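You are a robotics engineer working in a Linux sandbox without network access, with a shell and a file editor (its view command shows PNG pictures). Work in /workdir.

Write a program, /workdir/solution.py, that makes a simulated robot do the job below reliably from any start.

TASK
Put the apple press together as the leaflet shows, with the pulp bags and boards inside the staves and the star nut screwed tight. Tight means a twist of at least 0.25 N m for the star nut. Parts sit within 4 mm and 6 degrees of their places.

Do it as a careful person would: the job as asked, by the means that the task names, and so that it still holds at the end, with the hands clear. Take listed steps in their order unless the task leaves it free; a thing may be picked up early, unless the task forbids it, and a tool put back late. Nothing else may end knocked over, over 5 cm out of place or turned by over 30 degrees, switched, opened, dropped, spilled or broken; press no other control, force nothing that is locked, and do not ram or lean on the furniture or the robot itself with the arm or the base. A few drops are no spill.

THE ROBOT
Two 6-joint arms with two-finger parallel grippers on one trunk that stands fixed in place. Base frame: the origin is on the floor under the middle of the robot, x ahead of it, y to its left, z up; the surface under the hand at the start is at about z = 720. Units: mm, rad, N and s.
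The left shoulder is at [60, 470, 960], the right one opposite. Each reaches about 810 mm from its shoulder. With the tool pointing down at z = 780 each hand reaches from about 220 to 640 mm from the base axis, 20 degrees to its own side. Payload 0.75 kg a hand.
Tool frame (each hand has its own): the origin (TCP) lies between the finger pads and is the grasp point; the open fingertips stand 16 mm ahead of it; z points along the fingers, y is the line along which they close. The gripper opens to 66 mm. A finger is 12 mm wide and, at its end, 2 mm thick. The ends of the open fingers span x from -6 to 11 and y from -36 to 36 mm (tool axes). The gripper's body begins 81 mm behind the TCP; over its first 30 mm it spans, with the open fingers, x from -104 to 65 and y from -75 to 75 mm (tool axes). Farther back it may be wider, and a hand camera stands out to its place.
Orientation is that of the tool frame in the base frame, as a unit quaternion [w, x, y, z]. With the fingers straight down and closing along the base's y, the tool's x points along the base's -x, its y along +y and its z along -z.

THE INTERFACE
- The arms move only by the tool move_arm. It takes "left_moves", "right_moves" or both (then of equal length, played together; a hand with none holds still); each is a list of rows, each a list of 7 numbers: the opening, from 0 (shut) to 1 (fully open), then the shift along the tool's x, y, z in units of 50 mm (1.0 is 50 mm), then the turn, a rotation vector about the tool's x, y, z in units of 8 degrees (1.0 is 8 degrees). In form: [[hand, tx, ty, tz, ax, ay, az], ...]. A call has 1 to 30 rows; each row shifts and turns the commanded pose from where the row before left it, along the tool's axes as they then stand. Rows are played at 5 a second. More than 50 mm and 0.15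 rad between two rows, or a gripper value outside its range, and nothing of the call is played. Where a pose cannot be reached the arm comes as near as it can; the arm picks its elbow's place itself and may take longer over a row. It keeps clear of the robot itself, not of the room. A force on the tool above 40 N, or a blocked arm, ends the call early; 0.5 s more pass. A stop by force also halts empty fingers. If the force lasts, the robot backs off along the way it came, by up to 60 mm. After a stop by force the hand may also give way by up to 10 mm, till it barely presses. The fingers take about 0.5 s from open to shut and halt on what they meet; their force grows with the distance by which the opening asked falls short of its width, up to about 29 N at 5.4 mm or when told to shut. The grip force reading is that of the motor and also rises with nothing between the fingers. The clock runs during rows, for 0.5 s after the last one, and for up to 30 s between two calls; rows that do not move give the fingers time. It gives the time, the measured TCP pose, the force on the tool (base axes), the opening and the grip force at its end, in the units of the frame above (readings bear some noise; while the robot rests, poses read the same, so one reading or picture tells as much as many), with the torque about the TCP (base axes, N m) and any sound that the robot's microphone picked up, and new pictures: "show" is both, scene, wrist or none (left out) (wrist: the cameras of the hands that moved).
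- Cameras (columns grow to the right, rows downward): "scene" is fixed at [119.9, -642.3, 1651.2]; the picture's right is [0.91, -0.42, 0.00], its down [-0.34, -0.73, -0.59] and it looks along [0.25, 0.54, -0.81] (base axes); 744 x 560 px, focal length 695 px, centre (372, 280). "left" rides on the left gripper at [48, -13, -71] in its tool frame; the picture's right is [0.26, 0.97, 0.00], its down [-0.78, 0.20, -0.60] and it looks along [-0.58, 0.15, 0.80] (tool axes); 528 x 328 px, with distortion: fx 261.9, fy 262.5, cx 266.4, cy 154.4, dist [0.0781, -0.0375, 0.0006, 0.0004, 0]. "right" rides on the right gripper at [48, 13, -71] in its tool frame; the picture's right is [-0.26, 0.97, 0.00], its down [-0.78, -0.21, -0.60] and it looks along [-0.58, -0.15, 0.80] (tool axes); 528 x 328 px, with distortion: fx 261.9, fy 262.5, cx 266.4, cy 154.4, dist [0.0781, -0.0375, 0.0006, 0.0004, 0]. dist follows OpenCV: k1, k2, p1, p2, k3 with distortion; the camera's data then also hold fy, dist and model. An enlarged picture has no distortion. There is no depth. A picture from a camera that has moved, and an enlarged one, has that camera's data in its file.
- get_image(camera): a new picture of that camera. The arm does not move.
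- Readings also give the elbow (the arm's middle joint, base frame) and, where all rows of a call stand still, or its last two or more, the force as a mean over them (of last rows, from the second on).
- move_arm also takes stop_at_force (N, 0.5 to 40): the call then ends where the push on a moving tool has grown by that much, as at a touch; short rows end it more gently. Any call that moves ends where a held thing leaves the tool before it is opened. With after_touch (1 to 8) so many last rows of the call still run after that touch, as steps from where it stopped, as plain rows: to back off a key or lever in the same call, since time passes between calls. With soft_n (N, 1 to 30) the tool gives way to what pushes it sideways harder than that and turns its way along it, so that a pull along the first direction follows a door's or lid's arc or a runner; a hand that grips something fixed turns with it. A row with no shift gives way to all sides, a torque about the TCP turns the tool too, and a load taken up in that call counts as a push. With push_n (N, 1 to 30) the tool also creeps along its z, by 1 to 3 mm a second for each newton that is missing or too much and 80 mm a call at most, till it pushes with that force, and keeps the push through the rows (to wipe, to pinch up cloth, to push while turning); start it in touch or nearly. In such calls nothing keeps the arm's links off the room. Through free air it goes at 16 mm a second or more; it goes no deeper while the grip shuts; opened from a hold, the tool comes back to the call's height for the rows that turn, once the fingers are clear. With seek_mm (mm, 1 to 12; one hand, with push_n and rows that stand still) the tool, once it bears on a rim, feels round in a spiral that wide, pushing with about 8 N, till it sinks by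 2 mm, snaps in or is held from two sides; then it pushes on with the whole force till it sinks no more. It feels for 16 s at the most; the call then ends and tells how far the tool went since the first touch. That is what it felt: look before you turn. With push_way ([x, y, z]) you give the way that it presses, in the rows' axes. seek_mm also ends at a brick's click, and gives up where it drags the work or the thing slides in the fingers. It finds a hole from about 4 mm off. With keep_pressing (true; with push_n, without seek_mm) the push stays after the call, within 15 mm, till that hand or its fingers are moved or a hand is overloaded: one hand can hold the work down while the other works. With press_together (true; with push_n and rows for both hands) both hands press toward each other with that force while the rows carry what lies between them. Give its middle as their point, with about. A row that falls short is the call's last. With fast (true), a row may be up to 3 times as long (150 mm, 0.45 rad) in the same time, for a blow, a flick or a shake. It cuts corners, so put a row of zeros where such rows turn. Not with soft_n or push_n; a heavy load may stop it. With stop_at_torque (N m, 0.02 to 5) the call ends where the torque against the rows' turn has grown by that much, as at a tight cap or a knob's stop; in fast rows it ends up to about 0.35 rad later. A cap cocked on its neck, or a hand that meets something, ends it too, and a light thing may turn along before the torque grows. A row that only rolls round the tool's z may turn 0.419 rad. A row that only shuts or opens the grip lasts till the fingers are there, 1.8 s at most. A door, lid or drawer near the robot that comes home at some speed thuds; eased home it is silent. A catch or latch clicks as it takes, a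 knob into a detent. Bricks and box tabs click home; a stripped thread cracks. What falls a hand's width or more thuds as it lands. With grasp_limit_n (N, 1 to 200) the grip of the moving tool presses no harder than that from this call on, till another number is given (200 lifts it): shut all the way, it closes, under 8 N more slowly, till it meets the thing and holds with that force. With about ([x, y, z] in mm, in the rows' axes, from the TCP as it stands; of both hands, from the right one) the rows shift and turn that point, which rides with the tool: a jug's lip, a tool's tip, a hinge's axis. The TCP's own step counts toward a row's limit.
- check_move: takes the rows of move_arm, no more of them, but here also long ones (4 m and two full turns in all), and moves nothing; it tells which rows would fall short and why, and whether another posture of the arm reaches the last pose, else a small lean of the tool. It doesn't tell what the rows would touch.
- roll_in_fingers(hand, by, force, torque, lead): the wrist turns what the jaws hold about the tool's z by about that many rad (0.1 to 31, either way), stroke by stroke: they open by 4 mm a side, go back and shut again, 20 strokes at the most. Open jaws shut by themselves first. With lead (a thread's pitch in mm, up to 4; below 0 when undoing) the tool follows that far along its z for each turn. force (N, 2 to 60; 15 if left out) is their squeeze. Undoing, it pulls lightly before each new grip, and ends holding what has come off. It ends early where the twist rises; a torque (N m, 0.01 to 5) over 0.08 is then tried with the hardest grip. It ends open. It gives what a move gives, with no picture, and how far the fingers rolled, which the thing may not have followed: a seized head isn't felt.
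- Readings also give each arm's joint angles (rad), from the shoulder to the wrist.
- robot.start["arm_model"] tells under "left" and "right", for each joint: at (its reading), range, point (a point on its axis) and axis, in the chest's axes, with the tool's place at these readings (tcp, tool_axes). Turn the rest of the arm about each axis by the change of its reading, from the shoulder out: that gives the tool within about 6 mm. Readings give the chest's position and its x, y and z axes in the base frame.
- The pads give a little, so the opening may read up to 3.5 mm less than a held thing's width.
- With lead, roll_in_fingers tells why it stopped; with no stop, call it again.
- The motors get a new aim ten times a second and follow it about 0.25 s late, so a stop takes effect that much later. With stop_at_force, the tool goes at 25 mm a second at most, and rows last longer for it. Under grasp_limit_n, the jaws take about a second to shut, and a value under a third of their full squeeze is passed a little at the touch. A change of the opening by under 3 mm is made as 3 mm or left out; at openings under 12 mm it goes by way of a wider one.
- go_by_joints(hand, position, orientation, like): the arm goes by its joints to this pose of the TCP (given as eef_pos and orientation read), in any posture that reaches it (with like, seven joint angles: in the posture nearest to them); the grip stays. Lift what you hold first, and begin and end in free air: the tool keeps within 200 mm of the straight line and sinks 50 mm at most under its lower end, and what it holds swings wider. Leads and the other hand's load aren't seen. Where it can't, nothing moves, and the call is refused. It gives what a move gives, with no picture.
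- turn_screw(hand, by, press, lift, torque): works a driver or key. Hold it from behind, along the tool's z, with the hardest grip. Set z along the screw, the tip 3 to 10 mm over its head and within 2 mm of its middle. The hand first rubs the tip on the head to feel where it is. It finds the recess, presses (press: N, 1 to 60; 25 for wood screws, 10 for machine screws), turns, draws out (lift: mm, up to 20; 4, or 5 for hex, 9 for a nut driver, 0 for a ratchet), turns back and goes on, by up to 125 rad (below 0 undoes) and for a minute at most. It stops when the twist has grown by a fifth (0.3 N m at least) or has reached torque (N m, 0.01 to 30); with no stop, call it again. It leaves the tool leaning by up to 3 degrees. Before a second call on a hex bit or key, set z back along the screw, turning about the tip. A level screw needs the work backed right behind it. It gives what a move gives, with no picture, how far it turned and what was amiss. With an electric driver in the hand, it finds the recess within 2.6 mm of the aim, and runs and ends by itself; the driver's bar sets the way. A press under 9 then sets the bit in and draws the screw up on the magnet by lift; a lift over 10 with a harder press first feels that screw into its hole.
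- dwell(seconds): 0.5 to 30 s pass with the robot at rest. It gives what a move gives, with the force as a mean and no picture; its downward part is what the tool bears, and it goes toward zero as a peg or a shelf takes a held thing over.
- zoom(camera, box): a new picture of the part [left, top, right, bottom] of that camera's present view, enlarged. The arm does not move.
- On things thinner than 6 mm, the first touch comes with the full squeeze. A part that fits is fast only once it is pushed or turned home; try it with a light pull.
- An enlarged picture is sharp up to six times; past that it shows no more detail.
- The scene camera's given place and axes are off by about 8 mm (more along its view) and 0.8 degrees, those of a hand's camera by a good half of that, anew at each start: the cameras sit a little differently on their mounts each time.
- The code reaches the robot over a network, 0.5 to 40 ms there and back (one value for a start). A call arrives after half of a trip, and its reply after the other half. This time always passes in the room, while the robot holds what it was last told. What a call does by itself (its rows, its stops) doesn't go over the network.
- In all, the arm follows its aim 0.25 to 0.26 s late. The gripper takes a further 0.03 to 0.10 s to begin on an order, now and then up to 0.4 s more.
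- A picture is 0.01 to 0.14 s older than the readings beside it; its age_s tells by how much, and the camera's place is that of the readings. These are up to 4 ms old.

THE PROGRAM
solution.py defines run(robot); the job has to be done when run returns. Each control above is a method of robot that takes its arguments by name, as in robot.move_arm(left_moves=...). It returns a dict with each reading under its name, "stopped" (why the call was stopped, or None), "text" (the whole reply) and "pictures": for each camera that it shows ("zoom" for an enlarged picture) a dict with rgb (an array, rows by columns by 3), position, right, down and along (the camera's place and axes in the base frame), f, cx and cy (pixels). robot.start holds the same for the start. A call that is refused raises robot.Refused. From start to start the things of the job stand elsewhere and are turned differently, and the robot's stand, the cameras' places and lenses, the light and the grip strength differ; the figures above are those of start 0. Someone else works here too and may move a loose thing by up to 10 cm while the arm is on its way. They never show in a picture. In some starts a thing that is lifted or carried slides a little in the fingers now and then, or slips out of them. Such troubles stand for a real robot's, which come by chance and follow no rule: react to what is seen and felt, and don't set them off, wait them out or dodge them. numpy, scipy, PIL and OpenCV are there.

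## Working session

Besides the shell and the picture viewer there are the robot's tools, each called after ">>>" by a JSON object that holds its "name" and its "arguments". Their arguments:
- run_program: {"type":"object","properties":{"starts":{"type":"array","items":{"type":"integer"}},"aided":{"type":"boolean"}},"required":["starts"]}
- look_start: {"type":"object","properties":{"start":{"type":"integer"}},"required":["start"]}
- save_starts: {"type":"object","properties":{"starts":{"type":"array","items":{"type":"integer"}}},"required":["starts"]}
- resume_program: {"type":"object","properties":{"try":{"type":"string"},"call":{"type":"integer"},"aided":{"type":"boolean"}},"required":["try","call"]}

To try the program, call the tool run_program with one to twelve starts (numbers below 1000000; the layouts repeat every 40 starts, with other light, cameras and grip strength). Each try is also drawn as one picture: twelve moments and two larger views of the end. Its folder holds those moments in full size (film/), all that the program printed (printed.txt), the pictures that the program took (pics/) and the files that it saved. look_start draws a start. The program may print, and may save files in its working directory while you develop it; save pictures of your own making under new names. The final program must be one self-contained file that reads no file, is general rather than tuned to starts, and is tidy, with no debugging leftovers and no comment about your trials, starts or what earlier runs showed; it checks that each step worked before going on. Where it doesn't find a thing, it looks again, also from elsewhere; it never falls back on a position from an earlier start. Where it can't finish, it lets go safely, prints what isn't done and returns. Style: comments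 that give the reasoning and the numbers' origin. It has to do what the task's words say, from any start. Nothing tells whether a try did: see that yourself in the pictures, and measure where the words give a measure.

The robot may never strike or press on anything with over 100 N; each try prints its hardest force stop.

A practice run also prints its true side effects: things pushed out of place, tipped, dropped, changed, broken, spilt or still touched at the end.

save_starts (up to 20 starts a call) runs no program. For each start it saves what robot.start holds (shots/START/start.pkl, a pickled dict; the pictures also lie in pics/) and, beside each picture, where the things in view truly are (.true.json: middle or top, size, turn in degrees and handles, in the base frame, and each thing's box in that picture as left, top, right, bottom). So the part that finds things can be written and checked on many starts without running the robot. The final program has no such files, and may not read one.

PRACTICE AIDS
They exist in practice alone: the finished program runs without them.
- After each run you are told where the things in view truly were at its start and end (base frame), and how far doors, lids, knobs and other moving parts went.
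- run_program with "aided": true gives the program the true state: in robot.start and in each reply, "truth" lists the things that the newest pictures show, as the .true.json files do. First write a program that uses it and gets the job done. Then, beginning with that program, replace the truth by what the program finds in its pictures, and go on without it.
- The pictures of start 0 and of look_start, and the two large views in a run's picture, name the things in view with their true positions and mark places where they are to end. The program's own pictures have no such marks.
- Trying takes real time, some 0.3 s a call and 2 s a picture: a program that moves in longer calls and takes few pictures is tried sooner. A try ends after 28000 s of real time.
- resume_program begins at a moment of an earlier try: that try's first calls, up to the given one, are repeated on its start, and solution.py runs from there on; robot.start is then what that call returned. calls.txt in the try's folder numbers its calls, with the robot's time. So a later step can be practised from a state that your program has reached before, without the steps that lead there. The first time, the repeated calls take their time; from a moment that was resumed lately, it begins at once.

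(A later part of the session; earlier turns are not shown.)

```bash
cd /workdir; cat src/p60_cell.py src/p65_search.py src/p70_grasps.py
```

```text
# ------------------------------------------------------------ the work cell

class Stuck(Exception):
    """A step could not be done; the text says which."""


TABLE_TOP = Solid(box(-400, 1400, -1200, 1200, TABLE - 100, TABLE))
STAND = Solid(box(-400, 170, -620, 620, 0, 835))            # what the arms are bolted to
# Till the things are found, all the room that they and the leaflet could fill is kept out of.
UNEXPLORED = [Solid(box(200, 1400, -800, 800, TABLE, TABLE + SPINDLE_TOP + 15)),
              Solid(box(580, 1400, -500, 500, TABLE, TABLE + 330))]
# Loose things may be moved unseen, and there is clutter.  None of it is higher than this.
HEADROOM = TABLE + 110
HOME = np.array([0.0, -0.65, 2.1, 0.0, 1.45, 0.0])           # drawn in over the stand, out of the other arm's way


def reachable(q, margin=0.0):
    return ((q > Q_LOW + margin) & (q < Q_HIGH - margin)).all(-1)


def effort(q0, q1):
    """About the seconds that a move between two postures takes."""
    return (np.abs(q1 - q0) * [2.5, 2.5, 2.0, 1.3, 1.3, 1.3]).max(-1)


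class Cell:
    """The robot and what it believes to be around it: looking, and moving without touching anything."""

    def __init__(self, robot):
        self.robot, self.belief, self.arms = robot, Belief(), []
        self.arms += [Arm(robot, self.belief, name, self.arms) for name in ("left", "right")]
        self.scene = Camera(self.belief, "scene", robot.start["pictures"]["scene"])
        self.cameras = [self.scene] + [arm.camera for arm in self.arms]
        self.things, self.unexplored = [], UNEXPLORED
        self.random = np.random.default_rng(0)

    def other(self, arm):
        return self.arms[arm is self.arms[0]]

    def add(self, kind, T, doubt):
        self.things.append(Thing(self.belief, kind, T, doubt))
        return self.things[-1]

    def all_of(self, kind):
        return [t for t in self.things if t.kind is kind]

    # Moving.

    def obstacles(self, arm, but=()):
        """All that this arm and its load must not touch; with no arm, all that is not the robot's or in its hands."""
        pairs = [(s, np.eye(4)) for s in [TABLE_TOP, STAND] + self.unexplored]
        pairs += [s for thing in self.things if thing not in but and thing.holder is None for s in thing.solids()]
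        return Placed(pairs + (self.other(arm).with_load(self.other(arm).q) if arm else []))

    def route(self, arm, q0, q1, margin=18.0):
        """Postures that lead from q0 to q1 by straight, free legs: the quickest of some detours, or None."""
        obstacles = self.obstacles(arm)
        ends = [Placed(arm.with_load(q)) for q in (q0, q1)]
        gaps = [end.gap(obstacles, margin) for end in ends]

        def free(a, b):
            n = int(effort(a, b) / 0.07) + 1
            for k in sorted(range(1, n + 1), key=lambda k: -(k & -k)):       # coarse to fine
                q = a + (b - a) * k / n
                solids = Placed(arm.with_load(q))
                # Where an end lies low, or closer to something than the margin, the way may too, near that end.
                height = min(end.low[:, 2].min() - 8 + 0.7 * np.linalg.norm((solids.low - end.low)[0, :2])
                             for end in ends)
                need = min([margin] + [g - 1.5 + 25 * effort(q, end) for g, end in zip(gaps, (q0, q1))])
                if solids.low[:, 2].min() < min(height, HEADROOM) or solids.gap(obstacles, margin) < need:
                    return False
            return True

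        lift = np.array([0, -1, 0, 0, 0, 0])
        ways = [[]] + [[(q0 + q1) / 2 + h * lift] for h in (0.1, 0.2, 0.35, 0.5)]
        ways += [[q0 + h * lift, q1 + h * lift] for h in (0.1, 0.2, 0.35, 0.55)]
        ways += [[q0 + (q1 - q0) * s + self.random.normal(size=6) * [0.3, 0.25, 0.3, 0.4, 0.4, 0.4] + 0.2 * lift
                  for s in shares] for shares in [(0.5,), (0.1, 0.9)] * 40]
        ways = [[q0] + way + [q1] for way in ways if all(reachable(q) for q in way)]
        for way in sorted(ways, key=lambda w: sum(effort(a, b) + 0.5 for a, b in zip(w, w[1:]))):
            if all(free(a, b) for a, b in zip(way, way[1:])):
                return way
        return None

    def go(self, arm, q):
        """Go to a posture; the other arm draws back first if it is in the way."""
        way, other = self.route(arm, arm.q, q), self.other(arm)
        if way is None and other.load is None and effort(other.q, HOME) > 0.2:
            other.follow(other.through(self.route(other, other.q, HOME) or []))
            way = self.route(arm, arm.q, q)
        way = way or self.route(arm, arm.q, q, 8.0)
        if way is None:
            raise Stuck(f"the {arm.name} arm finds no free way")
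        arm.follow(arm.through(way))

    # Looking.

    def robot_solids(self):
        solids = self.arms[0].solids() + self.arms[1].solids() + [(STAND, np.eye(4))]
        return solids + [(LIMBS[0], a.frames_at(a.q)[0]) for a in self.arms]

    def bodies(self, but=()):
        return [(t.kind.mesh, t.T) for t in self.things if t not in but and t.kind is not MAT]

    def picture(self, camera, points=None, border=12.0):
        """A new picture, enlarged (six times at most) to these points and `border` mm round them."""
        low, high = np.zeros(2), camera.size.astype(float)
        if points is not None:
            seen = apply(inv(camera.T), points)
            seen = seen[seen[:, 2] > 20]
            if len(seen):
                uv = seen[:, :2] / seen[:, 2:] * camera.f + camera.centre
                pad = border * camera.f / np.median(seen[:, 2])
                low, high = np.clip(uv.min(0) - pad, 0, high), np.clip(uv.max(0) + pad, 0, high)
        size = camera.size * np.clip(((high - low) / camera.size).max(), 1 / 6, 1)
        corner = np.clip((low + high - size) / 2, 0, camera.size - size)
        reply = self.robot.zoom(camera=camera.name, box=np.round(np.r_[corner, corner + size]).astype(int).tolist())
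        return Picture(camera, reply["pictures"]["zoom"], self.robot_solids())

    def fit(self, thing, pictures):
        return Fit(thing, pictures, self.bodies(but=[thing]))

    def in_sight(self, T, camera, points, bodies):
        """The share of the points that this camera would see from pose T."""
        view = inv(T)
        seen = apply(view, points)
        uv = seen[:, :2] / np.maximum(seen[:, 2:], 1) * camera.f + camera.centre
        inside = (seen[:, 2] > 40) & ((uv > 12) & (uv < camera.size - 12)).all(1)
        return np.mean(inside & ~hidden(seen, [(body, view @ at) for body, at in bodies]))

    def viewpoint(self, arm, points, distance, elevation=(35, 88), cost=None, share=0.8, but=(), avoid=None,
                  screens=None):
        """A free posture whose camera sees the points from within these distances (mm) and elevations (deg)."""
        n, camera = 1500, arm.camera
        azimuth, up = self.random.uniform(-math.pi, math.pi, n), np.radians(self.random.uniform(*elevation, n))
        along = -np.c_[np.cos(up) * np.cos(azimuth), np.cos(up) * np.sin(azimuth), np.sin(up)]
        right = np.cross(along, self.random.normal(size=(n, 3)))
        right /= np.linalg.norm(right, axis=1, keepdims=True)
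        T = np.tile(np.eye(4), (n, 1, 1))
        T[:, :3, :3] = np.stack([right, np.cross(along, right), along], 2)
        T[:, :3, 3] = np.mean(points, 0) - along * self.random.uniform(*distance, (n, 1))
        # The fingers stand in the picture's lower part, so the points are put above its middle.
        T = T @ turn(X, rad(-6 if arm.width > 50 else -21))
        q = arm.joints_for(T @ inv(camera.mount))
        T, q = T[reachable(q, 0.1)], q[reachable(q, 0.1)]
        costs = effort(arm.q, q) + (cost(T, q) if cost else 0)
        obstacles = self.obstacles(arm)
        bodies = self.bodies(but) + (screens or self.other(arm).solids()) + [(STAND, np.eye(4))]
        for k in np.argsort(costs)[:150]:
            solids = Placed(arm.with_load(q[k]))
            if (solids.low[:, 2].min() > HEADROOM and solids.gap(obstacles, 25) >= 25
                    and (avoid is None or solids.gap(avoid, 45) >= 45)
                    and self.in_sight(T[k], camera, points, bodies + solids.pairs[:2]) >= share):
                return q[k]
        return None


# --------------------------------------------------------------- searching

def unhidden(picture, points, bodies=()):
    """Which points (base axes) a picture shows, not behind the robot or these bodies."""
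    view = inv(picture.T)
    seen = apply(view, points)
    shown = picture.shows(seen)
    shown[shown] = ~hidden(seen[shown], [(b, view @ T) for b, T in picture.robot_solids + list(bodies)])
    return shown


def sketch(picture, mesh, T):
    """A few points of a mesh's edges as a picture would show them, relative to the mesh's middle."""
    C = inv(picture.T) @ T
    index, outer = mesh.edges_from(inv(C)[:3, 3])
    points, outward = apply(C, mesh.points[index]), mesh.outward[index] @ C[:3, :3].T
    uv = picture.pixels(points)
    along = picture.pixels(points + 0.1 * mesh.tangents[index] @ C[:3, :3].T) - uv
    weights = np.cumsum(np.linalg.norm(along, axis=1) * mesh.lengths[index] * np.where(outer, 1.0, 0.5))
    count = int(30 + mesh.radius / 2)
    some = np.searchsorted(weights, (np.arange(count) + 0.5) / count * weights[-1])
    middle = picture.pixels(apply(C, mesh.middle))
    return (uv[some] - middle, direction_bins(along[some, ::-1] * [-1, 1]),
            picture.pixels(points[some] - 3 * outward[some]) - middle,
            picture.pixels((points + 5 * outward)[some[outer[some]]]) - middle)


def search(kind, pictures, region, level, count, rests=None):
    """The likeliest poses of a thing that lies at about this level in (x from, to, y from, to), best first.

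    Wherever the pictures show its colour, its edges are laid over them in every way that it can lie.
    """
    mesh, found = kind.mesh, []
    step = max(4.0, mesh.radius / 25)
    grid = np.stack(np.meshgrid(np.arange(*region[:2], step), np.arange(*region[2:], step)), -1).reshape(-1, 2)
    for rest, period in rests or kind.rests:
        places = np.c_[grid, np.full(len(grid), level + apply(rest, mesh.middle)[2])]
        shown = np.array([unhidden(p, places) for p in pictures])
        pixels = np.array([p.pixels(apply(inv(p.T), places)) for p in pictures], np.float32)
        px_per_mm = [p.f / np.linalg.norm(places[s] - p.T[:3, 3], axis=1).mean() if s.any() else 1
                     for p, s in zip(pictures, shown)]
        coloured = np.array([p.colour_at(uv, kind.colour, int(1.6 * mesh.radius * k) + 1)
                             for p, uv, k in zip(pictures, pixels, px_per_mm)]) > 0.16
        worth = np.flatnonzero((coloured & shown).sum(0) > 0.65 * shown.sum(0))
        turns = math.ceil(period * mesh.radius / (1.9 * step))
        ways = [turn(Z, period * k / turns) @ rest for k in range(turns)]
        # Within a tile the thing looks the same but for a shift.
        tiles = np.unique(grid[worth] // (20 * step), axis=0, return_inverse=True)[1].ravel()
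        for tile in np.unique(tiles):
            here = worth[tiles == tile]
            merit, views = np.zeros((turns, len(here))), np.full(len(here), 0.6)
            centre = shift(*grid[here].mean(0), level)
            for v in np.argsort(-shown[:, here].mean(1) * np.minimum(px_per_mm, 1.2))[:5]:
                if shown[v, here].any():
                    p, at, seen = pictures[v], pixels[v, here][:, None], shown[v, here]
                    blur = min((2, 4, 7), key=lambda b: abs(b - 0.75 * step * px_per_mm[v]))
                    views += seen
                    for k, way in enumerate(ways):
                        uv, bins, within, without = sketch(p, mesh, centre @ way)
                        merit[k] += seen * (p.edges_at(at + uv, bins, blur).mean(1)
                                            + 0.4 * p.colour_at(at + within, kind.colour).mean(1)
                                            - 0.15 * p.colour_at(at + without, kind.colour).mean(1))
            merit /= views
            for i in np.argsort(-merit.max(0))[:6]:
                found.append((merit[:, i].max(), shift(*grid[here[i]], level) @ ways[merit[:, i].argmax()], id(rest)))
    kept = []
    for merit, T, rest in sorted(found, key=lambda f: -f[0]):
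        if len(kept) < count and all(r != rest or apart(T @ shift(*mesh.middle), K @ shift(*mesh.middle))[0]
                                     > 0.3 * mesh.radius for K, r in kept):
            kept.append((T, rest))
    return [T for T, _ in kept]


# ------------------------------------------------------------------ grasps

PAD = np.array([3.0, 0.0, 10.0])    # the middle of the finger pads, in the tool's axes
BACK = 42.0                         # mm that the open hand comes in and draws off along its fingers


class Grasps:
    """The ways to pinch a kind of thing, and the turns after which the thing is the same as before.

    Each of `lines` is (point between the pads, closing direction, width, cost).  The hand comes from above,
    leaning about the closing direction by each of `tilts` (degrees), and either way round.  The thing is the same
    after each turn by `period` degrees and, if it is `reversible`, upside down.
    """

    def __init__(self, kind, lines, tilts, period, reversible=False):
        self.period = rad(period)
        ends = [np.eye(4)] + [shift(z=2 * kind.mesh.middle[2]) @ turn(Y, math.pi)] * reversible
        self.symmetries = np.array([turn(Z, rad(a)) @ end for end in ends for a in range(0, 360, period)])
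        body, rows = Placed([(s, np.eye(4)) for s in kind.solids]), []
        for point, closing, width, cost in lines:
            for tilt in tilts:
                ahead = rot(closing * rad(tilt)) @ -Z
                for y in (closing, -closing):
                    R = np.c_[np.cross(y, ahead), y, ahead]
                    G = pose(point - R @ PAD, R)
                    if Placed(hand_solids(G, width)[2:]).gap(body, 6) >= 6:
                        rows.append((G, width, cost))
        self.poses, self.widths, self.costs = (np.array(column) for column in zip(*rows))

    def only(self, G, width):
        """The same thing with this one grasp."""
        single = copy.copy(self)
        single.poses, single.widths, single.costs = G[None], np.array([width]), np.zeros(1)
        return single


def half_round_lines(r, flat, z, cost=0.0):
    """From flat to round face.  The spindle stands at the flat's middle, so the finger has to go in beside it."""
    lines = []
    for x in (0, 11, -11, 16, -16, 21, -21):
        top = math.sqrt(r * r - max(abs(x) - 3, 0) ** 2)
        lines.append(((x, (top + flat) / 2, z), Y, top - flat, cost + abs(x) / 20))
    return lines


def slanting_lines(r, flat, z):
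    """Along a radius, askew to the flat face.  They hold less well, but the hand can lean in other directions."""
    lines = []
    for degrees in (12, -12, 22, -22, 32, -32):
        closing, near = rot(Z * rad(degrees)) @ Y, flat / math.cos(rad(degrees)) - 5 * abs(math.tan(rad(degrees)))
        lines.append((closing * (r + near) / 2 + Z * z, closing, r - near, 1.5 + abs(degrees) / 8))
    return lines


TILTS = range(-80, 81, 8)
STAVE_TOP = STAVE_LENGTH - 8
GRASPS = {
    # The lines off the stave's middle are for one that lies: they keep the fingertips off the table.
    STAVE: Grasps(STAVE, [((0, 0, STAVE_TOP), X, 10, 0), ((0, 0, STAVE_TOP), Y, 22, 0.8),
                          ((4, 0, STAVE_TOP), Y, 22, 1.6), ((-4, 0, STAVE_TOP), Y, 22, 1.6)], TILTS, 180, True),
    BAG: Grasps(BAG, half_round_lines(50, 9, 76) + slanting_lines(50, 9, 76), TILTS, 360, True),
    BOARD: Grasps(BOARD, half_round_lines(52, 8, 10.5) + half_round_lines(52, 8, 12.5, 0.7)
                  + slanting_lines(52, 8, 10.5), TILTS, 360, True),
    BLOCK: Grasps(BLOCK, [((0, 0, 21), X, 56, 0)], TILTS, 15, True),
    WASHER: Grasps(WASHER, [((0, 0, 8.5), X, 42, 0)], TILTS, 15),
    NUT: Grasps(NUT, [((0, 0, 22), Y, 49, 0), ((0, 0, 22), X, 56, 0.6)], range(-176, 181, 8), 60),
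    HOOP: Grasps(HOOP, [((66, 0, 35), X, 7, 0)], TILTS, 180)}


def strain(q, tools):
    """What speaks against postures: a leaning hand, and joints near their ends or the arm near its full stretch."""
    tilt = np.arccos(np.clip(-tools[..., 2, 2], -1, 1))
    room = np.minimum(q - Q_LOW, Q_HIGH - q)
    cost = 0.5 * tilt ** 2 + (np.maximum(0, 1 - room / [0.2, 0.2, 0.4, 0.4, 0.3, 0.3]) ** 2).sum(-1)
    return np.where(reachable(q, 0.03) & (tilt < rad(88)), cost, np.inf)


class Berth:
    """A pose at which a thing is taken or left, and what each grasp of each arm would cost there.

    `way` are the shifts (base axes) that lead the held thing from there into free air, `room` is how far each
    open finger stands off the thing, `toll` is what speaks against the berth itself, and the hand has to be able
    to turn the thing there by the angle `stroke`, clockwise.
    """

    def __init__(self, cell, thing, T, way, room, toll=0.0, seat=None, stroke=0.0):
        self.cell, self.thing, self.T, self.room, self.toll, self.seat = cell, thing, T, room, toll, seat
        self.way, self.grasps, self.known, self.stroke = [pose(w) for w in way], GRASPS[thing.kind], {}, stroke
        self.landmark = cell.pan.T

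    def survey(self, arm, grasps):
        """Postures and their strain for every symmetry and grasp, heedless of obstacles, and each grasp's least."""
        if (arm, grasps) not in self.known:
            tools = (self.T @ grasps.symmetries)[:, None] @ grasps.poses
            turned = [self.T @ turn(Z, -a) @ inv(self.T) @ tools for a in np.arange(self.stroke, 0.01, -rad(20))]
            tools = np.array([w @ tools for w in self.way[::-1]] + [tools @ shift(z=-BACK), tools] + turned[::-1]
                             + [t @ shift(z=-BACK) for t in turned[:1]])
            q = arm.joints_for(tools)
            steady = np.abs(np.diff(q, axis=0)).max((0, 3)) < 1.0
            cost = strain(q, tools)
            cost = np.where(steady, (cost[len(self.way) + 1] + cost.max(0)) / 2, np.inf)
            self.known[arm, grasps] = q, cost, cost.min(0)
        return self.known[arm, grasps]

    @cached_property
    def obstacles(self):
        return self.cell.obstacles(None, but=[self.thing])

    def least(self, arm, grasps):
        """For each grasp, what it costs at the very least, as far as that has been worked out."""
        return self.survey(arm, grasps)[2]

    def cost(self, arm, grasps, k):
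        """What grasp k costs with the obstacles in mind, and the symmetry to use."""
        if (arm, grasps, k) not in self.known:
            q, strains, least = self.survey(arm, grasps)
            width, best = grasps.widths[k], (np.inf, 0)
            for s in np.argsort(strains[:, k]):
                if strains[s, k] >= best[0]:
                    break
                fingers, rest = 6.0, 8.0        # clearances that are enough; much less is only a last resort
                for n, posture in list(enumerate(q[:, s, k]))[::-1]:
                    solids = arm.solids(posture, min(width + 2 * self.room * (n >= len(self.way)), FULL_OPENING))
                    fingers = Placed(solids[:2]).gap(self.obstacles, fingers)
                    rest = Placed(solids[2:]).gap(self.obstacles, rest) if fingers > 0 else 0
                    if rest < 5:
                        break
                else:
                    cramped = 1.5 * (1 - fingers / 6) ** 2 + 3 * max(0, 1 - fingers) + (8 - rest)
                    best = min(best, (strains[s, k] + cramped, s))
            self.known[arm, grasps, k], least[k] = best, best[0]
        return self.known[arm, grasps, k]


class Held:
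    """Stands in for a berth where the thing is in a hand already, or where any grasp will do."""

    def __init__(self, thing, grasps):
        self.thing, self.grasps, self.T, self.toll = thing, grasps, thing.T, 0.0

    def least(self, arm, grasps):
        return np.full(len(grasps.poses), 0 if self.thing.holder in (arm, None) else np.inf)

    def cost(self, arm, grasps, k):
        return 0.0, 0


class Transfer:
    """The cheapest way, if it costs less than `bound`, for an arm to bring a thing from a source to a target."""

    def __init__(self, arms, pairs, bound=np.inf):
        self.cost = np.inf
        options = []
        for source, target in pairs:
            for arm in arms:
                tolls = source.grasps.costs + source.toll + target.toll
                least = tolls + source.least(arm, source.grasps) + target.least(arm, source.grasps)
                options += [(least[k], tolls[k], k, arm, source, target) for k in np.flatnonzero(least < bound)]
        for least, toll, k, arm, source, target in sorted(options, key=lambda o: o[0]):
            if least >= self.cost:
                break
            grasps = source.grasps
            there, end = target.cost(arm, grasps, k)
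            here, start = source.cost(arm, grasps, k) if there < np.inf else (0, 0)
            if here + there + toll < min(self.cost, bound):
                self.cost, self.width = here + there + toll, grasps.widths[k]
                self.arm, self.source, self.target = arm, source, target
                self.symmetry, self.grasp = grasps.symmetries[start], grasps.poses[k]
                self.goal = target.T @ grasps.symmetries[end]

    def chosen(self):
        """Turn the thing's axes so that `grasp` is the tool's pose in them, and `goal` theirs at the end."""
        self.source.thing.relabel(self.symmetry)
        return self

    def __bool__(self):
        return bool(self.cost < np.inf)
```

```bash
cd /workdir; cat src/p72_survey.py
```

```text
# ------------------------------------------------------------------ survey

WORK_AREA = np.array([190, 740, -680, 600])     # x from, to, y from, to: the table as far as an arm reaches
TILE = 10.0             # the table is mapped in squares of this size
TILES = np.stack(np.meshgrid(np.arange(*WORK_AREA[:2], TILE), np.arange(*WORK_AREA[2:], TILE), TABLE, indexing="ij"), 3)
# Round the rim and on the spindle's top; a camera that has these in view sees the whole pan.
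PAN_POINTS = np.r_[ring(circle(92, 16), 46), [[0, 0, SPINDLE_TOP]]]
SPOUT_POINTS = np.array([[0, -99, 30], [0, -104, 28], [0, -109, 24]])
PAN_DOUBT = spread((25, 25, 0.3), (0.03, 0.03, 5))      # it stands flat on the table
LIKE_ENOUGH = 0.33      # close up, parts come to a likeness of 0.45 to 0.8, and grain and shadows to under 0.25


def samples(thing, T=None):
    """Some points all over a thing's surface, a little outside it; of the pan, those that parts do not cover."""
    if thing.kind is PAN:
        return apply(thing.T, PAN_POINTS)
    mesh = thing.kind.mesh
    some = slice(None, None, len(mesh.points) // 40 + 1)
    return apply(thing.T if T is None else T, mesh.points[some] + 0.5 * mesh.outward[some])


class Survey(Cell):
    """Finding the pan, calibrating on it, and finding everything else."""

    def __init__(self, robot):
        super().__init__(robot)
        self.pan = None
        self.bare = np.zeros(TILES.shape[:2])       # above 0 where the table was seen with nothing on it
        self.probe = Thing(self.belief, PAN, np.eye(4), spread(1, 1))      # stands in for candidates

    def nearest_arm(self, point):
        return min(self.arms, key=lambda arm: np.linalg.norm(point - shoulder(arm.sign)))

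    def weigh(self, kind, T, doubt, pictures):
        """Fit a candidate: its likeness and its pose."""
        self.probe.kind = kind
        self.probe.put(T, doubt)
        fit = Fit(self.probe, pictures, self.bodies())
        return fit.likeness, fit.T

    # The pan is the landmark for everything else.

    def find_pan(self):
        for arm in sorted(self.arms, key=lambda a: abs(a.tool[1, 3])):
            self.go(arm, HOME)
        for x, y in ((430, -30), (430, -30), (400, -220), (400, 160), (560, -30)):
            arm = self.arms[y < 0] if abs(y) > 100 else self.arms[self.random.integers(2)]
            q = self.viewpoint(arm, np.array([[x, y, TABLE + 40]]), (380, 430), (62, 88))
            if q is not None:
                self.go(arm, q)
                pictures = [self.picture(arm.camera)]
                weighed = [self.weigh(PAN, T, spread((6, 6, 0.3), (0.03, 0.03, 8)), pictures)
                           for T in search(PAN, pictures, WORK_AREA, TABLE, 5)]
                value, T = max(weighed, key=lambda w: w[0], default=(0, None))
                if value > LIKE_ENOUGH:
                    self.pan = self.add(PAN, shift(*T[:2, 3], TABLE) @ turn(Z, heading(T)), PAN_DOUBT)
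                    return
        raise Stuck("the pan was not found")

    def calibrate(self):
        """Show the pan to each hand's camera from all sorts of postures."""
        views = []
        for arm in sorted(self.arms, key=lambda a: -effort(a.q, HOME)):
            been = [arm.q]

            def sameness(_, q):
                distance = np.min([np.linalg.norm((q - b) * [2, 2, 2, 1, 1.5, 0.7], axis=1) for b in been], 0)
                return -2.5 * np.minimum(distance, 1.8)

            for elevation in ((65, 88), (50, 70), (30, 50), (55, 80), (30, 50), (40, 60)):
                points = samples(self.pan)
                q = self.viewpoint(arm, points, (240, 380), elevation, sameness, 0.75)
                if q is not None:
                    self.go(arm, q)
                    been.append(q)
                    views.append((self.picture(arm.camera, points, 35), [a.reading for a in self.arms]))
                    self.sight_pan([views[-1][0]])
            self.go(arm, HOME)
        # The first fits began degrees off, where errors do not add up linearly.  So all are done again.
        now = [a.reading for a in self.arms]
        for owner in self.arms + [a.camera for a in self.arms]:
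            self.belief.restart(owner.block, np.diag(owner.doubt ** 2))
        self.pan.put(self.pan.T, PAN_DOUBT)
        good = []
        for picture, readings in views + [(None, now)]:
            for arm, reading in zip(self.arms, readings):
                arm.arrive(reading)
            if picture and self.sight_pan([picture]):
                good.append(picture.freeze())
        if any(sum(p.camera is a.camera for p in good) < 3 for a in self.arms):
            raise Stuck("the arms could not be calibrated on the pan")
        self.find_spout(good)

    def sight_pan(self, pictures):
        """Correct cameras and arms by the pan, where these pictures show enough of it."""
        fit = self.fit(self.pan, pictures)
        good = fit.amount > 40 and fit.likeness > 0.3 and fit.surprise < 9
        if good:
            fit.accept()
        return good

    def find_spout(self, pictures):
        """Turn the pan's frame by whole pockets till its -y is where something red sticks out from the rim."""
        ways = [self.pan.T @ turn(Z, rad(30 * k)) for k in range(12)]
        red = []
        for T in ways:
            points = apply(T, SPOUT_POINTS)
            red.append(np.mean([0] + [v for p in pictures
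                                      for v in p.colour_of(points, "red")[self.outside_pan(p, points)]]))
        order = np.argsort(red)
        if red[order[-1]] < red[order[-2]] + 0.15:
            raise Stuck("the pan's spout was not made out")
        self.pan.relabel(turn(Z, rad(30 * order[-1])))

    def outside_pan(self, picture, points):
        """Which points a picture shows against something else than the pan."""
        eye = picture.T[:3, 3]
        beyond = points + (points - eye) * ((points[:, 2] - TABLE - 10) / (eye[2] - points[:, 2]))[:, None]
        return unhidden(picture, beyond, self.bodies())

    # The loose things.

    def cover(self, region, times):
        """Wide pictures, frozen, that show each place in a region so many times."""
        places = np.stack(np.meshgrid(np.arange(*region[:2], 45.0), np.arange(*region[2:], 45.0), TABLE + 25),
                          -1).reshape(-1, 3)
        places = places[np.linalg.norm(places - self.pan.middle, axis=1) > 110]
        lacking, pictures, eyes = np.full(len(places), float(times)), [], [np.zeros(3)]
        near = np.linalg.norm(places[:, None] - places, axis=2) < 130

        def sameness(T, _):
            return -np.minimum(np.min([np.linalg.norm(T[:, :3, 3] - e, axis=1) for e in eyes], 0), 150) / 100

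        for arm in sorted(self.arms, key=lambda a: -effort(a.q, HOME)):
            mine = np.array([self.nearest_arm(p) is arm for p in places])
            for _ in range(3 * times):
                worst = np.argmax(near @ (lacking * mine))
                if near[worst] @ (lacking * mine) < 5:
                    break
                some = near[worst] & (lacking > 0)
                q = self.viewpoint(arm, places[some], (300, 420), (48, 85), sameness, 0.7)
                if q is None:
                    lacking[some] *= 0.4
                    continue
                self.go(arm, q)
                pictures.append(self.picture(arm.camera))
                self.sight_pan(pictures[-1:])
                eyes.append(pictures[-1].freeze().T[:3, 3])
                seen = unhidden(pictures[-1], places, self.bodies()) & (np.linalg.norm(places - eyes[-1], axis=1) < 540)
                lacking = np.maximum(lacking - seen, 0)
        return pictures

    def candidates(self, kind, pictures, region, count, level=(TABLE + BOARD_TOP) / 2):
        """Places in frozen pictures where a thing of this kind may be, as (likeness, pose), the surest first."""
        weighed = []
        for T in search(kind, pictures, region, level, count):
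            middle = apply(T, kind.mesh.middle)
            near = [p for p in pictures if unhidden(p, middle[None], self.bodies())[0]]
            near = sorted(near, key=lambda p: np.linalg.norm(p.T[:3, 3] - middle) / p.f)[:4]
            if near:
                doubt = spread((6, 6, 0.5), (0.1, 0.1, 2)) if kind in (RACK, MAT, LEAFLET) else spread(4, 4)
                value, T = self.weigh(kind, T, doubt, near)
                weighed.append((value * (0.7 if len(near) == 1 else 1), T))
        return sorted(weighed, key=lambda w: -w[0])

    def vacant(self, kind, T):
        """Whether a thing could be at T without lying in another."""
        others = Placed([s for t in self.things if t.kind not in (MAT, TRAY) for s in t.solids()])
        return Placed([(s, T) for s in kind.solids]).gap(others, 0) > -5

    def confirm(self, things):
        """Look closely at each thing from two directions.  Those that prove not to be there are returned."""
        ways = {t: [-Z] for t in things}        # from which it has been looked at
        good = {t: [] for t in things}          # the pictures that show it
        false = []

        def novelty(thing, eyes):
            way = (eyes - thing.middle) / np.linalg.norm(eyes - thing.middle, axis=-1, keepdims=True)
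            return np.min([np.linalg.norm(way - old, axis=-1) for old in ways[thing]], 0)

        def note(thing, way, picture):
            ways[thing].append(way)
            good[thing] += [picture.freeze()] if picture else []
            if len(good[thing]) == 2:
                self.ground(thing, good.pop(thing))
            elif len(ways[thing]) - len(good[thing]) > 2:
                false.append(thing)
                del good[thing]

        while good:
            target = min(good, key=lambda t: min(np.linalg.norm(t.middle - a.tool[:3, 3]) for a in self.arms))
            arm, q = self.nearest_arm(target.middle), None
            for share, far in ((0.9, 320), (0.6, 450)):
                q = q if q is not None else self.viewpoint(
                    arm, samples(target), (190, far), (35, 85),
                    lambda T, _: -4 * np.minimum(novelty(target, T[:, :3, 3]), 0.6), share, but=[target])
            if q is None:
                note(target, Z, None)
                continue
            self.go(arm, q)
            eye = arm.camera.T[:3, 3]
            for thing in list(good):
                bodies = self.bodies(but=[thing]) + self.robot_solids()
                if thing is target or (novelty(thing, eye) > 0.4 and np.linalg.norm(eye - thing.middle) < 400 and
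                                       self.in_sight(arm.camera.T, arm.camera, samples(thing), bodies) > 0.9):
                    picture = self.picture(arm.camera, samples(thing), 22)
                    fit = self.fit(thing, [picture])
                    if thing.kind is HOOP and fit.likeness > LIKE_ENOUGH:
                        self.find_lugs(thing, fit)
                        fit = self.fit(thing, [picture])
                    note(thing, unit(eye - thing.middle), picture if fit.likeness > LIKE_ENOUGH else None)
        return false

    def ground(self, thing, pictures):
        """Fit a thing to these pictures: flat on what is under it, unless some other pose fits clearly better.

        Left free, an outline can slip onto a shadow or an inner edge, which makes it some millimetres too low.
        """
        free = self.fit(thing, pictures)
        thing.put(free.T, spread(1.5, 1.5))
        T, (x, y, z) = thing.T, thing.middle
        rest = max((rest for rest, _ in thing.kind.rests), key=lambda rest: T[2, :3] @ rest[2, :3])
        level = BOARD_TOP if self.on_board(thing.middle[None]) else TABLE
        height = level + apply(rest, thing.kind.mesh.middle)[2]
        R = rot(np.cross(T[:3, :3] @ rest[2, :3], Z)) @ T[:3, :3]
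        flat = pose((x, y, height), R) @ shift(*-thing.kind.mesh.middle)
        corners = apply(flat, thing.kind.mesh.corners)
        # What sticks into a board when laid flat on the table is in truth propped on that board's edge.
        propped = level == TABLE and self.on_board(corners[corners[:, 2] < BOARD_TOP - 2], 3).any()
        if T[2, :3] @ rest[2, :3] > math.cos(rad(15)) and abs(z - height) < 14 and not propped:
            thing.put(flat, spread((4, 4, 0.3), (0.3, 0.3, 3)))
            fit = self.fit(thing, pictures)
            if fit.likeness > free.likeness - 0.08:
                thing.put(fit.T, spread((1.2, 1.2, 0.4), (0.4, 0.4, 1)))
            else:
                thing.put(T, spread(1.5, 1.5))

    def on_board(self, points, inset=0):
        """Which of these points lie over one of the work boards, by at least so many mm."""
        over = np.zeros(len(points), bool)
        for board in self.all_of(MAT) + self.all_of(TRAY):
            corners, at = board.kind.solids[0].corners[:, :2], apply(inv(board.T), points)[:, :2]
            over |= ((at > corners.min(0) + inset) & (at < corners.max(0) - inset)).all(1)
        return over

    def find_lugs(self, hoop, fit):
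        """The band fits equally well at any turn and outweighs the lugs, so they are sought by themselves."""
        lugs, turns = Mesh(*LUGS), np.radians(np.arange(-90, 90, 2.0))
        support = np.zeros(len(turns))
        for picture, d in zip(fit.pictures, fit.delta.reshape(-1, 7)):
            for k, angle in enumerate(turns):
                o = Outline(picture, lugs, moved(fit.start, d) @ turn(Z, angle), picture.robot_solids)
                edges = picture.edges_at(o.uv, direction_bins(o.normals), 2)
                red = picture.colour_at(o.within, "red")
                support[k] += o.weights @ (edges + 0.3 * red) / (o.weights.sum() + 10)
        best = turns[np.argmax(support + 0.02 * (turns == 0))]
        if abs(best) > rad(3):
            hoop.relabel(turn(Z, best))
            hoop.loosen(spread(0, (0, 0, 2)))

    def hunt(self, things, pictures, region):
        """Find these things in frozen pictures, and make sure of each.  Returns those that were not found."""
        self.things = [t for t in self.things if t not in things]
        kinds = dict.fromkeys(t.kind for t in things)
        places = {k: [T for value, T in self.candidates(k, pictures, region, 3 + 3 * sum(t.kind is k for t in things))
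                      if value > 0.15] for k in kinds}
        missing = list(things)
        for _ in range(4):
            tried = []
            for thing in missing:
                places[thing.kind] = [T for T in places[thing.kind] if self.vacant(thing.kind, T)]
                if places[thing.kind]:
                    thing.put(places[thing.kind].pop(0), spread(4, 4))
                    self.things.append(thing)
                    tried.append(thing)
            if not tried:
                break
            false = self.confirm(tried)
            self.things = [t for t in self.things if t not in false]
            missing = [t for t in missing if t not in self.things]
        return missing

    def find_leaflet(self):
        """It stands behind the pan, higher than anything else."""
        x, y = self.pan.T[:2, 3]
        pictures = []
        for arm in self.arms * 2:
            q = self.viewpoint(arm, np.array([[x + 250, y, TABLE + 110]]), (430, 600), (25, 55),
                               lambda T, _: -3 * T[:, 0, 2])
            if q is not None:
                self.go(arm, q)
                pictures.append(self.picture(arm.camera).freeze())
                self.go(arm, HOME)
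            if len(pictures) > 1:
                for value, T in self.candidates(LEAFLET, pictures, (x + 150, x + 480, y - 300, y + 300), 4, TABLE)[:1]:
                    if value > LIKE_ENOUGH:
                        self.add(LEAFLET, T, spread(2, 1))
                        self.unexplored = UNEXPLORED[:1]
                        return
        raise Stuck("the leaflet was not found")

    def find_boards(self, pictures):
        """The bare work board, and the one with the staves.  Returns whether both are known now."""
        if not self.all_of(TRAY):
            for value, T in self.candidates(RACK, pictures, WORK_AREA, 4, BOARD_TOP)[:1]:
                if value > 0.25:
                    self.add_rack(T, pictures)
        if self.all_of(TRAY) and not self.all_of(MAT):
            y = self.pan.T[1, 3]
            beyond = (WORK_AREA[2], y) if self.all_of(TRAY)[0].middle[1] > y else (y, WORK_AREA[3])
            for value, T in self.candidates(MAT, pictures, (*WORK_AREA[:2], *beyond), 6, TABLE)[:1]:
                if value > 0.3:
                    self.add(MAT, T, spread(2, 1))
        return bool(self.all_of(MAT))

    def add_rack(self, T, pictures):
        def wooden(T):
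            points = apply(T, ring(rectangle(100, 200) + [170, 0], 0))
            return np.mean([0] + [v for p in pictures for v in p.colour_of(points, "beech")[unhidden(p, points)]])

        # Shifted by one socket it would fit nearly as well, so those places are weighed too.
        near = sorted(pictures, key=lambda p: -unhidden(p, apply(T, RACK.mesh.corners)).sum())[:4]
        T = max((self.weigh(RACK, T @ shift(x, y), spread((2, 2, 0.5), (0.1, 0.1, 1)), near)
                 for x, y in ((0, 0), (0, 44), (0, -44), (62, 0), (-62, 0))), key=lambda w: w[0])[1]
        # Its board goes on for 250 mm on one side of the staves.
        T = max((T, T @ turn(Z, math.pi)), key=wooden)
        self.add(TRAY, T, spread(1, 0.5))
        for socket in SOCKETS:
            self.add(STAVE, T @ socket, spread((1.5, 1.5, 1), (1, 1, 2)))

    def map_table(self, pictures):
        """Its edges differ from start to start, and there are cloths and other things on it."""
        places = TILES.reshape(-1, 3)
        for picture in pictures:
            votes = unhidden(picture, places, self.bodies()) * (picture.colour_of(places, "blue") - 0.5)
            self.bare += votes.reshape(self.bare.shape)

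    def level_under(self, points):
        """The height of a work board or of the bare table, if all these points lie over the one or the other."""
        if self.on_board(points).all():
            return BOARD_TOP
        tiles = np.round((points - TILES[0, 0])[:, :2] / TILE).astype(int)
        if ((tiles >= 0) & (tiles < self.bare.shape)).all() and (self.bare[tuple(tiles.T)] > 0).all():
            return TABLE
        return None

    def survey(self):
        self.find_pan()
        self.calibrate()
        self.find_leaflet()
        missing = [Thing(self.belief, kind, np.eye(4), spread(1, 1))
                   for kind in (HOOP, BAG, BAG, BLOCK, NUT, WASHER, BOARD, BOARD)]
        x, y = self.pan.T[:2, 3]
        # The parts are laid out within an arm's length of the pan; failing that, the whole table is searched.
        for region in (np.clip([x - 220, x + 200, y - 480, y + 440], WORK_AREA[[0, 0, 2, 2]], WORK_AREA[[1, 1, 3, 3]]),
                       WORK_AREA, WORK_AREA):
            pictures = self.cover(region, 3)
            complete = self.find_boards(pictures)
            missing = self.hunt(missing, pictures, WORK_AREA)
            self.map_table(pictures)
            if complete and not missing:
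                self.unexplored = []
                return
        lost = [t.kind.name for t in missing] + [k.name for k in (TRAY, MAT) if not self.all_of(k)]
        raise Stuck("not found: " + ", ".join(lost))
```

```bash
cd /workdir; cat src/p74_plans.py src/p90_job.py
```

```text
# ------------------------------------------------------------------- plans

class Seat:
    """A part's place in the press, given in the pan's axes.

    The part begins to enter it `mouth` mm higher up and has to be `within` so many mm of its line by then.
    Each of `ways` is (cost, points in the seat's axes from just over the mouth out into free air), and each
    of `strokes` is (cost, angle by which the part is turned there before it is let go).
    """

    def __init__(self, kind, local, mouth, within, room, ways, strokes=((0, 0),)):
        self.kind, self.local, self.mouth, self.within, self.room = kind, local, mouth, within, room
        self.ways, self.strokes = ways, strokes


def on_spindle(kind, z):
    mouth = SPINDLE_TOP - z
    return Seat(kind, shift(z=z), mouth, 0.9, 5, [(0, [(0, 0, mouth + 4.5), (0, 0, mouth + 32)]),
                                                  (0.4, [(0, 0, mouth + 4.5), (0, 0, mouth + 16)])])


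def beside_spindle(z):
    """Ways for a half-round part: in from outside or, where the arm is too short for that, along its flat face."""
    return [(toll, [(0, 0, z), (0, 1, z + 18), (x, y, z + 21)]) for x, y, toll in ((0, 25, 0), (25, 7, 1), (-25, 7, 1))]


# A stave that came straight down could catch on the board, 4 mm beside it.  So it comes in low: from outside
# or, where the arm is too short for that, from the side on which there is no stave yet.
STAVE_WAYS = [(toll + extra, [(0, 0, 23), (2, 0, high - 2), (x, y, high)])
              for high, extra in ((55, 0), (36, 0.3)) for x, y, toll in ((22, 0, 0), (9, 22, 0.2), (9, -22, 0.2))]
BAG_SEATS = [Seat(BAG, turn(Z, a) @ shift(z=FLOOR), 18.5, 1.3, 3, beside_spindle(24)) for a in (0, math.pi)]
BOARD_SEATS = [Seat(BOARD, turn(Z, a) @ shift(z=115), 0, 1.3, 3, beside_spindle(6)) for a in (0, math.pi)]
STAVE_SEATS = [Seat(STAVE, turn(Z, rad(30 * k)) @ shift(POCKET_RADIUS, 0, FLOOR), 18.5, 0.9, 3, STAVE_WAYS)
               for k in range(12)]
HOOP_SEAT = Seat(HOOP, shift(z=132), 18, 0.9, 4, [(0, [(0, 0, 22), (0, 0, 68)])])
BLOCK_SEAT, WASHER_SEAT = on_spindle(BLOCK, 131), on_spindle(WASHER, 159.5)
# The nut is first set on the spindle's top.  It is turned by whole sixths, so that the grip is the same each time.
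STROKES = [(0, rad(120)), (0.8, rad(60))]
NUT_SEAT = Seat(NUT, shift(z=SPINDLE_TOP - 1), 0, 0.9, 8.5, [(0, [(0, 0, 5.5), (0, 0, 30)])], STROKES)
# The leaflet's steps 2 to 9.  Within a step the order is free.
STEPS = [BAG_SEATS, BOARD_SEATS, STAVE_SEATS[:6], STAVE_SEATS[6:], [HOOP_SEAT], [BLOCK_SEAT], [WASHER_SEAT], [NUT_SEAT]]
DETOUR = 2.0        # what it costs to put a thing down on the way and take it anew


class Planner(Survey):
    """Choosing the order of the parts, and for each the arm, the grasp and any stop on the way."""

    def __init__(self, robot):
        super().__init__(robot)
        self.later = {}         # the seats for the present kind of part that are still to come, and their berths

    def loose(self, kind):
        return [t for t in self.all_of(kind) if t.seat is None]

    def open_seats(self, seats):
        return [seat for seat in seats if all(thing.seat is not seat for thing in self.things)]

    def source(self, thing):
        if thing.holder:
            return Held(thing, GRASPS[thing.kind].only(inv(thing.local), thing.holder.width + 1))
        return Berth(self, thing, thing.T, [(0, 0, 20), (0, 0, 45)], 8.5)

    def ration(self, sources):
        """Put a toll on those of some like parts that later seats will need.

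        Many a seat is within reach of one arm only, and so is many a part.
        """
        costs = np.array([[min(Transfer(self.arms, [(source, b) for b in berths], 3 * DETOUR).cost, 3 * DETOUR)
                           for berths in self.later.values()] for source in sources])
        without = [np.delete(costs, k, 0) for k in range(len(sources))]
        tolls = [rest[linear_sum_assignment(rest)].sum() for rest in without]
        for source, toll in zip(sources, tolls):
            source.toll = toll - min(tolls)

    def berths(self, seat, thing):
        T = self.pan.T @ seat.local
        berths = [Berth(self, thing, T, np.array(way) @ T[:3, :3].T, seat.room, toll + extra, seat, stroke)
                  for toll, way in seat.ways for extra, stroke in seat.strokes]
        return [b for b in berths if Placed(thing.solids(b.way[-1] @ T)).gap(b.obstacles, 8) >= 8]

    def order(self, kind):
        """The open seats for a kind, with their berths, in an order in which no part is in the way of a later one.

        It is found backwards: with all of them filled, the part that is easiest to take out goes in last.
        """
        steps = [self.open_seats(step) for step in STEPS if step[0].kind is kind]
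        things, order = list(self.things), {}
        parts = {seat: copy.copy(self.probe) for step in steps for seat in step}
        for seat, part in parts.items():
            part.kind, part.local = kind, self.pan.T @ seat.local

        def cost(seat):
            return Transfer(self.arms, [(Held(parts[seat], GRASPS[kind]), berth) for berth in berths[seat]]).cost

        for step in steps[::-1]:
            for _ in step:
                self.things = things + list(parts.values())
                berths = {seat: self.berths(seat, parts[seat]) for seat in step if seat in parts}
                last = min(berths, key=cost)
                order = {last: berths[last], **order}
                del parts[last]
        self.things = things
        return order

    def stations(self, thing, rests, count):
        """Up to so many berths, drawn at random round the pan, at which a thing can be left in one of these poses."""
        others = Placed([s for t in self.things if t is not thing and not t.holder
                         for s in t.solids()[t.kind in (MAT, TRAY):]] + [(STAND, np.eye(4))])
        for _ in range(30 * count):
            rest = rests[self.random.integers(len(rests))]
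            half = np.abs(apply(rest, thing.kind.mesh.corners)).max(0)[:2] + 6
            x, y = self.random.normal((self.pan.T[0, 3] - 60, self.pan.T[1, 3] / 2), (100, 190))
            place = shift(x, y) @ turn(Z, self.random.uniform(-math.pi, math.pi))
            level = self.level_under(apply(place, ring(np.mgrid[-1:1:7j, -1:1:5j].reshape(2, -1).T * half, TABLE)))
            gap = Placed(thing.solids(shift(z=level) @ place @ rest)).gap(others, 45) if level else 0
            if gap > 12 and count:
                count -= 1
                yield Berth(self, thing, shift(z=level) @ place @ rest, [(0, 0, 6), (0, 0, 36)], 6, (45 - gap) / 60)

    def park(self, source, rests):
        """A transfer to any station, in the first of these poses for which there is one."""
        for rest in rests:
            transfer = Transfer(self.arms, [(source, station) for station in self.stations(source.thing, [rest], 80)])
            if transfer:
                return transfer.chosen()
        raise Stuck(f"no way was found to move a {source.thing.kind.name}")

    def plan(self, seat, things, detour=DETOUR):
        """The first transfer on the cheapest way of one of these things to a seat, directly or by a station."""
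        sources, targets = [self.source(thing) for thing in things], self.berths(seat, things[0])
        if len(sources) > 1:
            self.ration(sources)
        best = Transfer(self.arms, [(s, t) for s in sources for t in targets])
        if best.cost < detour + 0.5:
            return best.chosen()
        total, rests = best.cost, [rest for rest, _ in seat.kind.rests]
        taking = {s: Transfer(self.arms, [(s, Held(s.thing, s.grasps))]).cost for s in sources}
        source = min(sources, key=taking.get)
        # A stave is laid on its face or on its edge, whichever suits the next grasp; all else is left upright.
        for n, station in enumerate(self.stations(source.thing, rests if seat.kind is STAVE else rests[:1], 900)):
            if total <= taking[source] + detour or (n >= 200 and total < np.inf):
                break
            first = Transfer(self.arms, [(source, station)], total - detour)
            if first:
                second = Transfer(self.arms, [(station, t) for t in targets], total - detour - first.cost)
                if second:
                    best, total = first, first.cost + second.cost + detour
        # If one stop will not do, the thing is moved anyhow, and upright if it can be: from there it may.
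        return best.chosen() if best else self.park(source, rests)


# --------------------------------------------------------------------- job

NUT_DOWN = 171.5        # the washer's top, over the table
TWIST = 0.45            # N m beyond the joints' friction.  The task asks 0.25; at about 1.1 the whole press turns.
FREE_RUN = rad(1200)    # the nut has 4 1/4 turns to go, so after its first stroke it surely runs free this far
CREEP = rad(4)          # a tight nut's twist grows by 0.1 N m a degree, so such a step cannot turn the press


class Job(Hands):
    """The leaflet's steps, each part checked in its place before the next."""

    def __init__(self, robot):
        super().__init__(robot)
        self.tight, self.turned = False, 0.0
        self.friction = [0.15]      # the torques read on the nut while it ran free

    def held(self):
        return [arm.load for arm in self.arms if arm.load]

    def find_again(self, thing):
        """Look for a thing that was moved or has fallen: where it was, then near there, then all over the table."""
        x, y, _ = thing.middle
        arm = thing.holder
        thing.put(thing.T, spread(4, 4))
        thing.seat = None
        if arm:
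            arm.load = None
            self.let_go(arm, arm.gripped + 8)
        elif thing in self.things and not self.confirm([thing]):
            return
        self.things = [t for t in self.things if t is not thing]
        near = np.clip([x - 140, x + 140, y - 140, y + 140], WORK_AREA[[0, 0, 2, 2]], WORK_AREA[[1, 1, 3, 3]])
        for region in (near, WORK_AREA):
            if not self.hunt([thing], self.cover(region, 3), region):
                return
        raise Stuck(f"a {thing.kind.name} was lost")

    def draw_off(self, arm):
        """Get an arm that was stopped off whatever it has met."""
        if arm.dropped:
            raise Lost(arm.load)
        if arm.load:
            arm.glide(shift(z=25) @ arm.tool, gain=0)
        else:
            self.let_go(arm, arm.width + 8)

    def attempt(self, step, *arguments):
        """Try a step.  If it is cut short, make sure again of where things are and return None."""
        try:
            return step(*arguments)
        except (Interrupted, Lost) as trouble:
            troubles = [trouble]
        for _ in range(6):
            try:
                if isinstance(troubles[-1], Lost):
                    self.find_again(troubles[-1].thing)
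                else:
                    self.draw_off(troubles[-1].arm)
                troubles.pop()
            except (Interrupted, Lost) as trouble:
                troubles = [t for t in troubles if isinstance(t, Lost)] + [trouble]
            if not troubles:
                return None
        raise Stuck("one mishap led to another")

    def move_once(self, seat, things, detour, leeway):
        """One transfer towards a seat.  Returns the thing if it was put down, else None."""
        transfer = self.plan(seat, self.held() or things, detour)
        thing = transfer.source.thing
        if not (thing.holder or self.take(transfer)):
            return None
        if not self.deliver(transfer, leeway if transfer.target.seat else (10, 2.5)):
            return None
        if not self.look(thing, [spread(0.5, 0.5), spread((4, 4, 1), (2, 2, 5)), spread((8, 8, 2), 10)]):
            raise Lost(thing)
        return thing

    def settle(self, thing, seat):
        """From now on it goes with the pan.  What it rests on tells its height and level better than a picture."""
        x, y, _ = thing.middle
        middle = thing.kind.mesh.middle
        level = shift(x, y, TABLE + seat.local[2, 3] + middle[2]) @ turn(Z, heading(thing.T)) @ shift(*-middle)
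        thing.put(level, spread(0.8, 0.8), self.pan)
        thing.seat = seat

    def fill(self, seat):
        things, detour = self.loose(seat.kind), DETOUR
        for attempt in range(25):
            # The task allows 4 mm and 6 degrees.  Some of that is kept for what the cameras may miss, and a
            # board has to leave room for the staves as well.
            leeway = np.minimum(np.array((2.0, 3.2) if seat.kind is BOARD else (2.8, 4.0)) + attempt / 12, (3.2, 4.8))
            moved = self.attempt(self.move_once, seat, things, detour, leeway)
            for thing in self.loose(seat.kind):
                if not thing.holder and (misfit(thing, self.pan.T @ seat.local) < leeway + 0.5).all():
                    return self.settle(thing, seat)
            if moved:
                things, detour = [moved], 3 * detour
        raise Stuck(f"a {seat.kind.name} would not go into its place")

    # The nut.

    def follow_nut(self, nut):
        """See how far round and down the nut is.  Returns its height over the washer."""
        if not self.look(nut, [spread((0.5, 0.5, 1), (0.3, 0.3, 4)), spread(3, (2, 2, 15))]):
            raise Lost(nut)
        return nut.T[2, 3] - TABLE - NUT_DOWN

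    def spin(self, arm, nut, tool, stroke):
        """A quick stroke on a nut that should run free.  If it does not, all further strokes are slow."""
        try:
            self.wind(arm, tool, nut.T, stroke, gain=0, stop_at_torque=TWIST)
            free = arm.torque < TWIST
        except Interrupted:
            free = False
        self.turned += stroke if free else FREE_RUN

    def creep(self, arm, nut, tool, stroke):
        """A stroke of small steps.  It ends, with the nut tight, where the twist has grown and the hand is held back."""
        for step in range(round(stroke / CREEP)):
            start = wound(tool, nut.T, step * CREEP)
            self.wind(arm, start, nut.T, CREEP, gain=0)
            twist, behind = arm.torque - max(np.median(self.friction), 0.15), heading(arm.tool @ inv(start)) + CREEP
            if twist > TWIST and (behind > rad(1.5) or twist > 1.8 * TWIST):
                self.tight = True
                return
            self.friction.append(arm.torque)

    def screw(self, nut):
        """Stroke by stroke, with the hand leaning as far as its reach demands."""
        berths = [Berth(self, nut, nut.T, [], 8.5, toll, stroke=stroke) for toll, stroke in STROKES]
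        grip = Transfer(self.arms, [(berth, Held(nut, berth.grasps)) for berth in berths])
        if not grip:
            raise Stuck("no hand can turn the nut")
        arm, stroke = grip.chosen().arm, grip.source.stroke
        self.watch(arm, samples(nut), self.sweep(arm, nut.T @ grip.grasp, nut.T, stroke), nut)
        if not self.reach(grip):
            return
        start = nut.T
        for _ in range(round(3 * 2 * math.pi / stroke)):
            height, tool = self.follow_nut(nut), nut.T @ grip.grasp
            # A nut that has slipped round is taken anew.
            if apart(arm.tool, tool)[1] > 8 or apart(nut.T, start)[1] > 15 or not arm.pinch(grip.width):
                break
            quick = self.turned + stroke <= FREE_RUN and height > 1.5
            (self.spin if quick else self.creep)(arm, nut, shift(z=-1) @ tool, stroke)
            turned = wrap(heading(tool @ inv(arm.tool)) - stroke / 2) + stroke / 2
            nut.put(wound(nut.T, nut.T, turned) @ turn(Z, stroke), spread((0.5, 0.5, 1), (0.5, 0.5, 2)), self.pan)
            arm.set_opening(FULL_OPENING)
            if turned < stroke - rad(6) or self.tight:
                break
            end = shift(z=-PITCH * stroke / (2 * math.pi)) @ wound(tool, nut.T, stroke)
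            self.wind(arm, end, nut.T, -stroke, gain=0.3)
        self.let_go(arm, FULL_OPENING)

    def tighten(self):
        nut, = self.all_of(NUT)
        for _ in range(10):
            if np.linalg.norm((nut.T - self.pan.T)[:2, 3]) > 8:
                nut.seat, self.turned = None, 0.0
                self.fill(NUT_SEAT)
            nut.seat = NUT_SEAT
            self.attempt(self.screw, nut)
            if self.tight:
                return
        raise Stuck("the nut would not come tight")

    # The whole job.

    def put_in(self, kind):
        self.later = self.order(kind)
        for seat in list(self.later):
            del self.later[seat]
            self.fill(seat)

    def work(self):
        for arm in self.arms:
            arm.anchor()
        self.survey()
        for kind in dict.fromkeys(step[0].kind for step in STEPS):
            self.put_in(kind)
        self.tighten()

    def undone(self):
        names = [seat.kind.name for step in STEPS for seat in self.open_seats(step)]
        parts = [f"put in {names.count(name)} x {name}" for name in dict.fromkeys(names)]
        return ", ".join(parts + ["screw the nut tight"] * (not self.tight))

    def put_aside(self, thing):
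        """Stand or lay a held thing on the table; failing that, set it down on the table just as it is held."""
        rests = [rest for rest, _ in thing.kind.rests]
        for _ in range(6):
            if thing.holder:
                self.attempt(self.deliver, self.park(self.source(thing), rests + [thing.kind.resting(thing.T)]), (30, 30))

    def withdraw(self):
        """Leave with empty hands, clear of the work."""
        for thing in self.held():
            self.put_aside(thing)
        for arm in sorted(self.arms, key=lambda a: np.linalg.norm(a.tool[:3, 3] - shoulder(a.sign))):
            self.go(arm, HOME)


def run(robot):
    job = Job(robot)
    for step in (job.work, job.withdraw):
        try:
            step()
        except (Stuck, Lost, Interrupted, robot.Refused) as trouble:
            print("Stopped:", trouble)
    print("Not done: " + job.undone() if job.undone() else "The press is put together and its nut is tight.")
```

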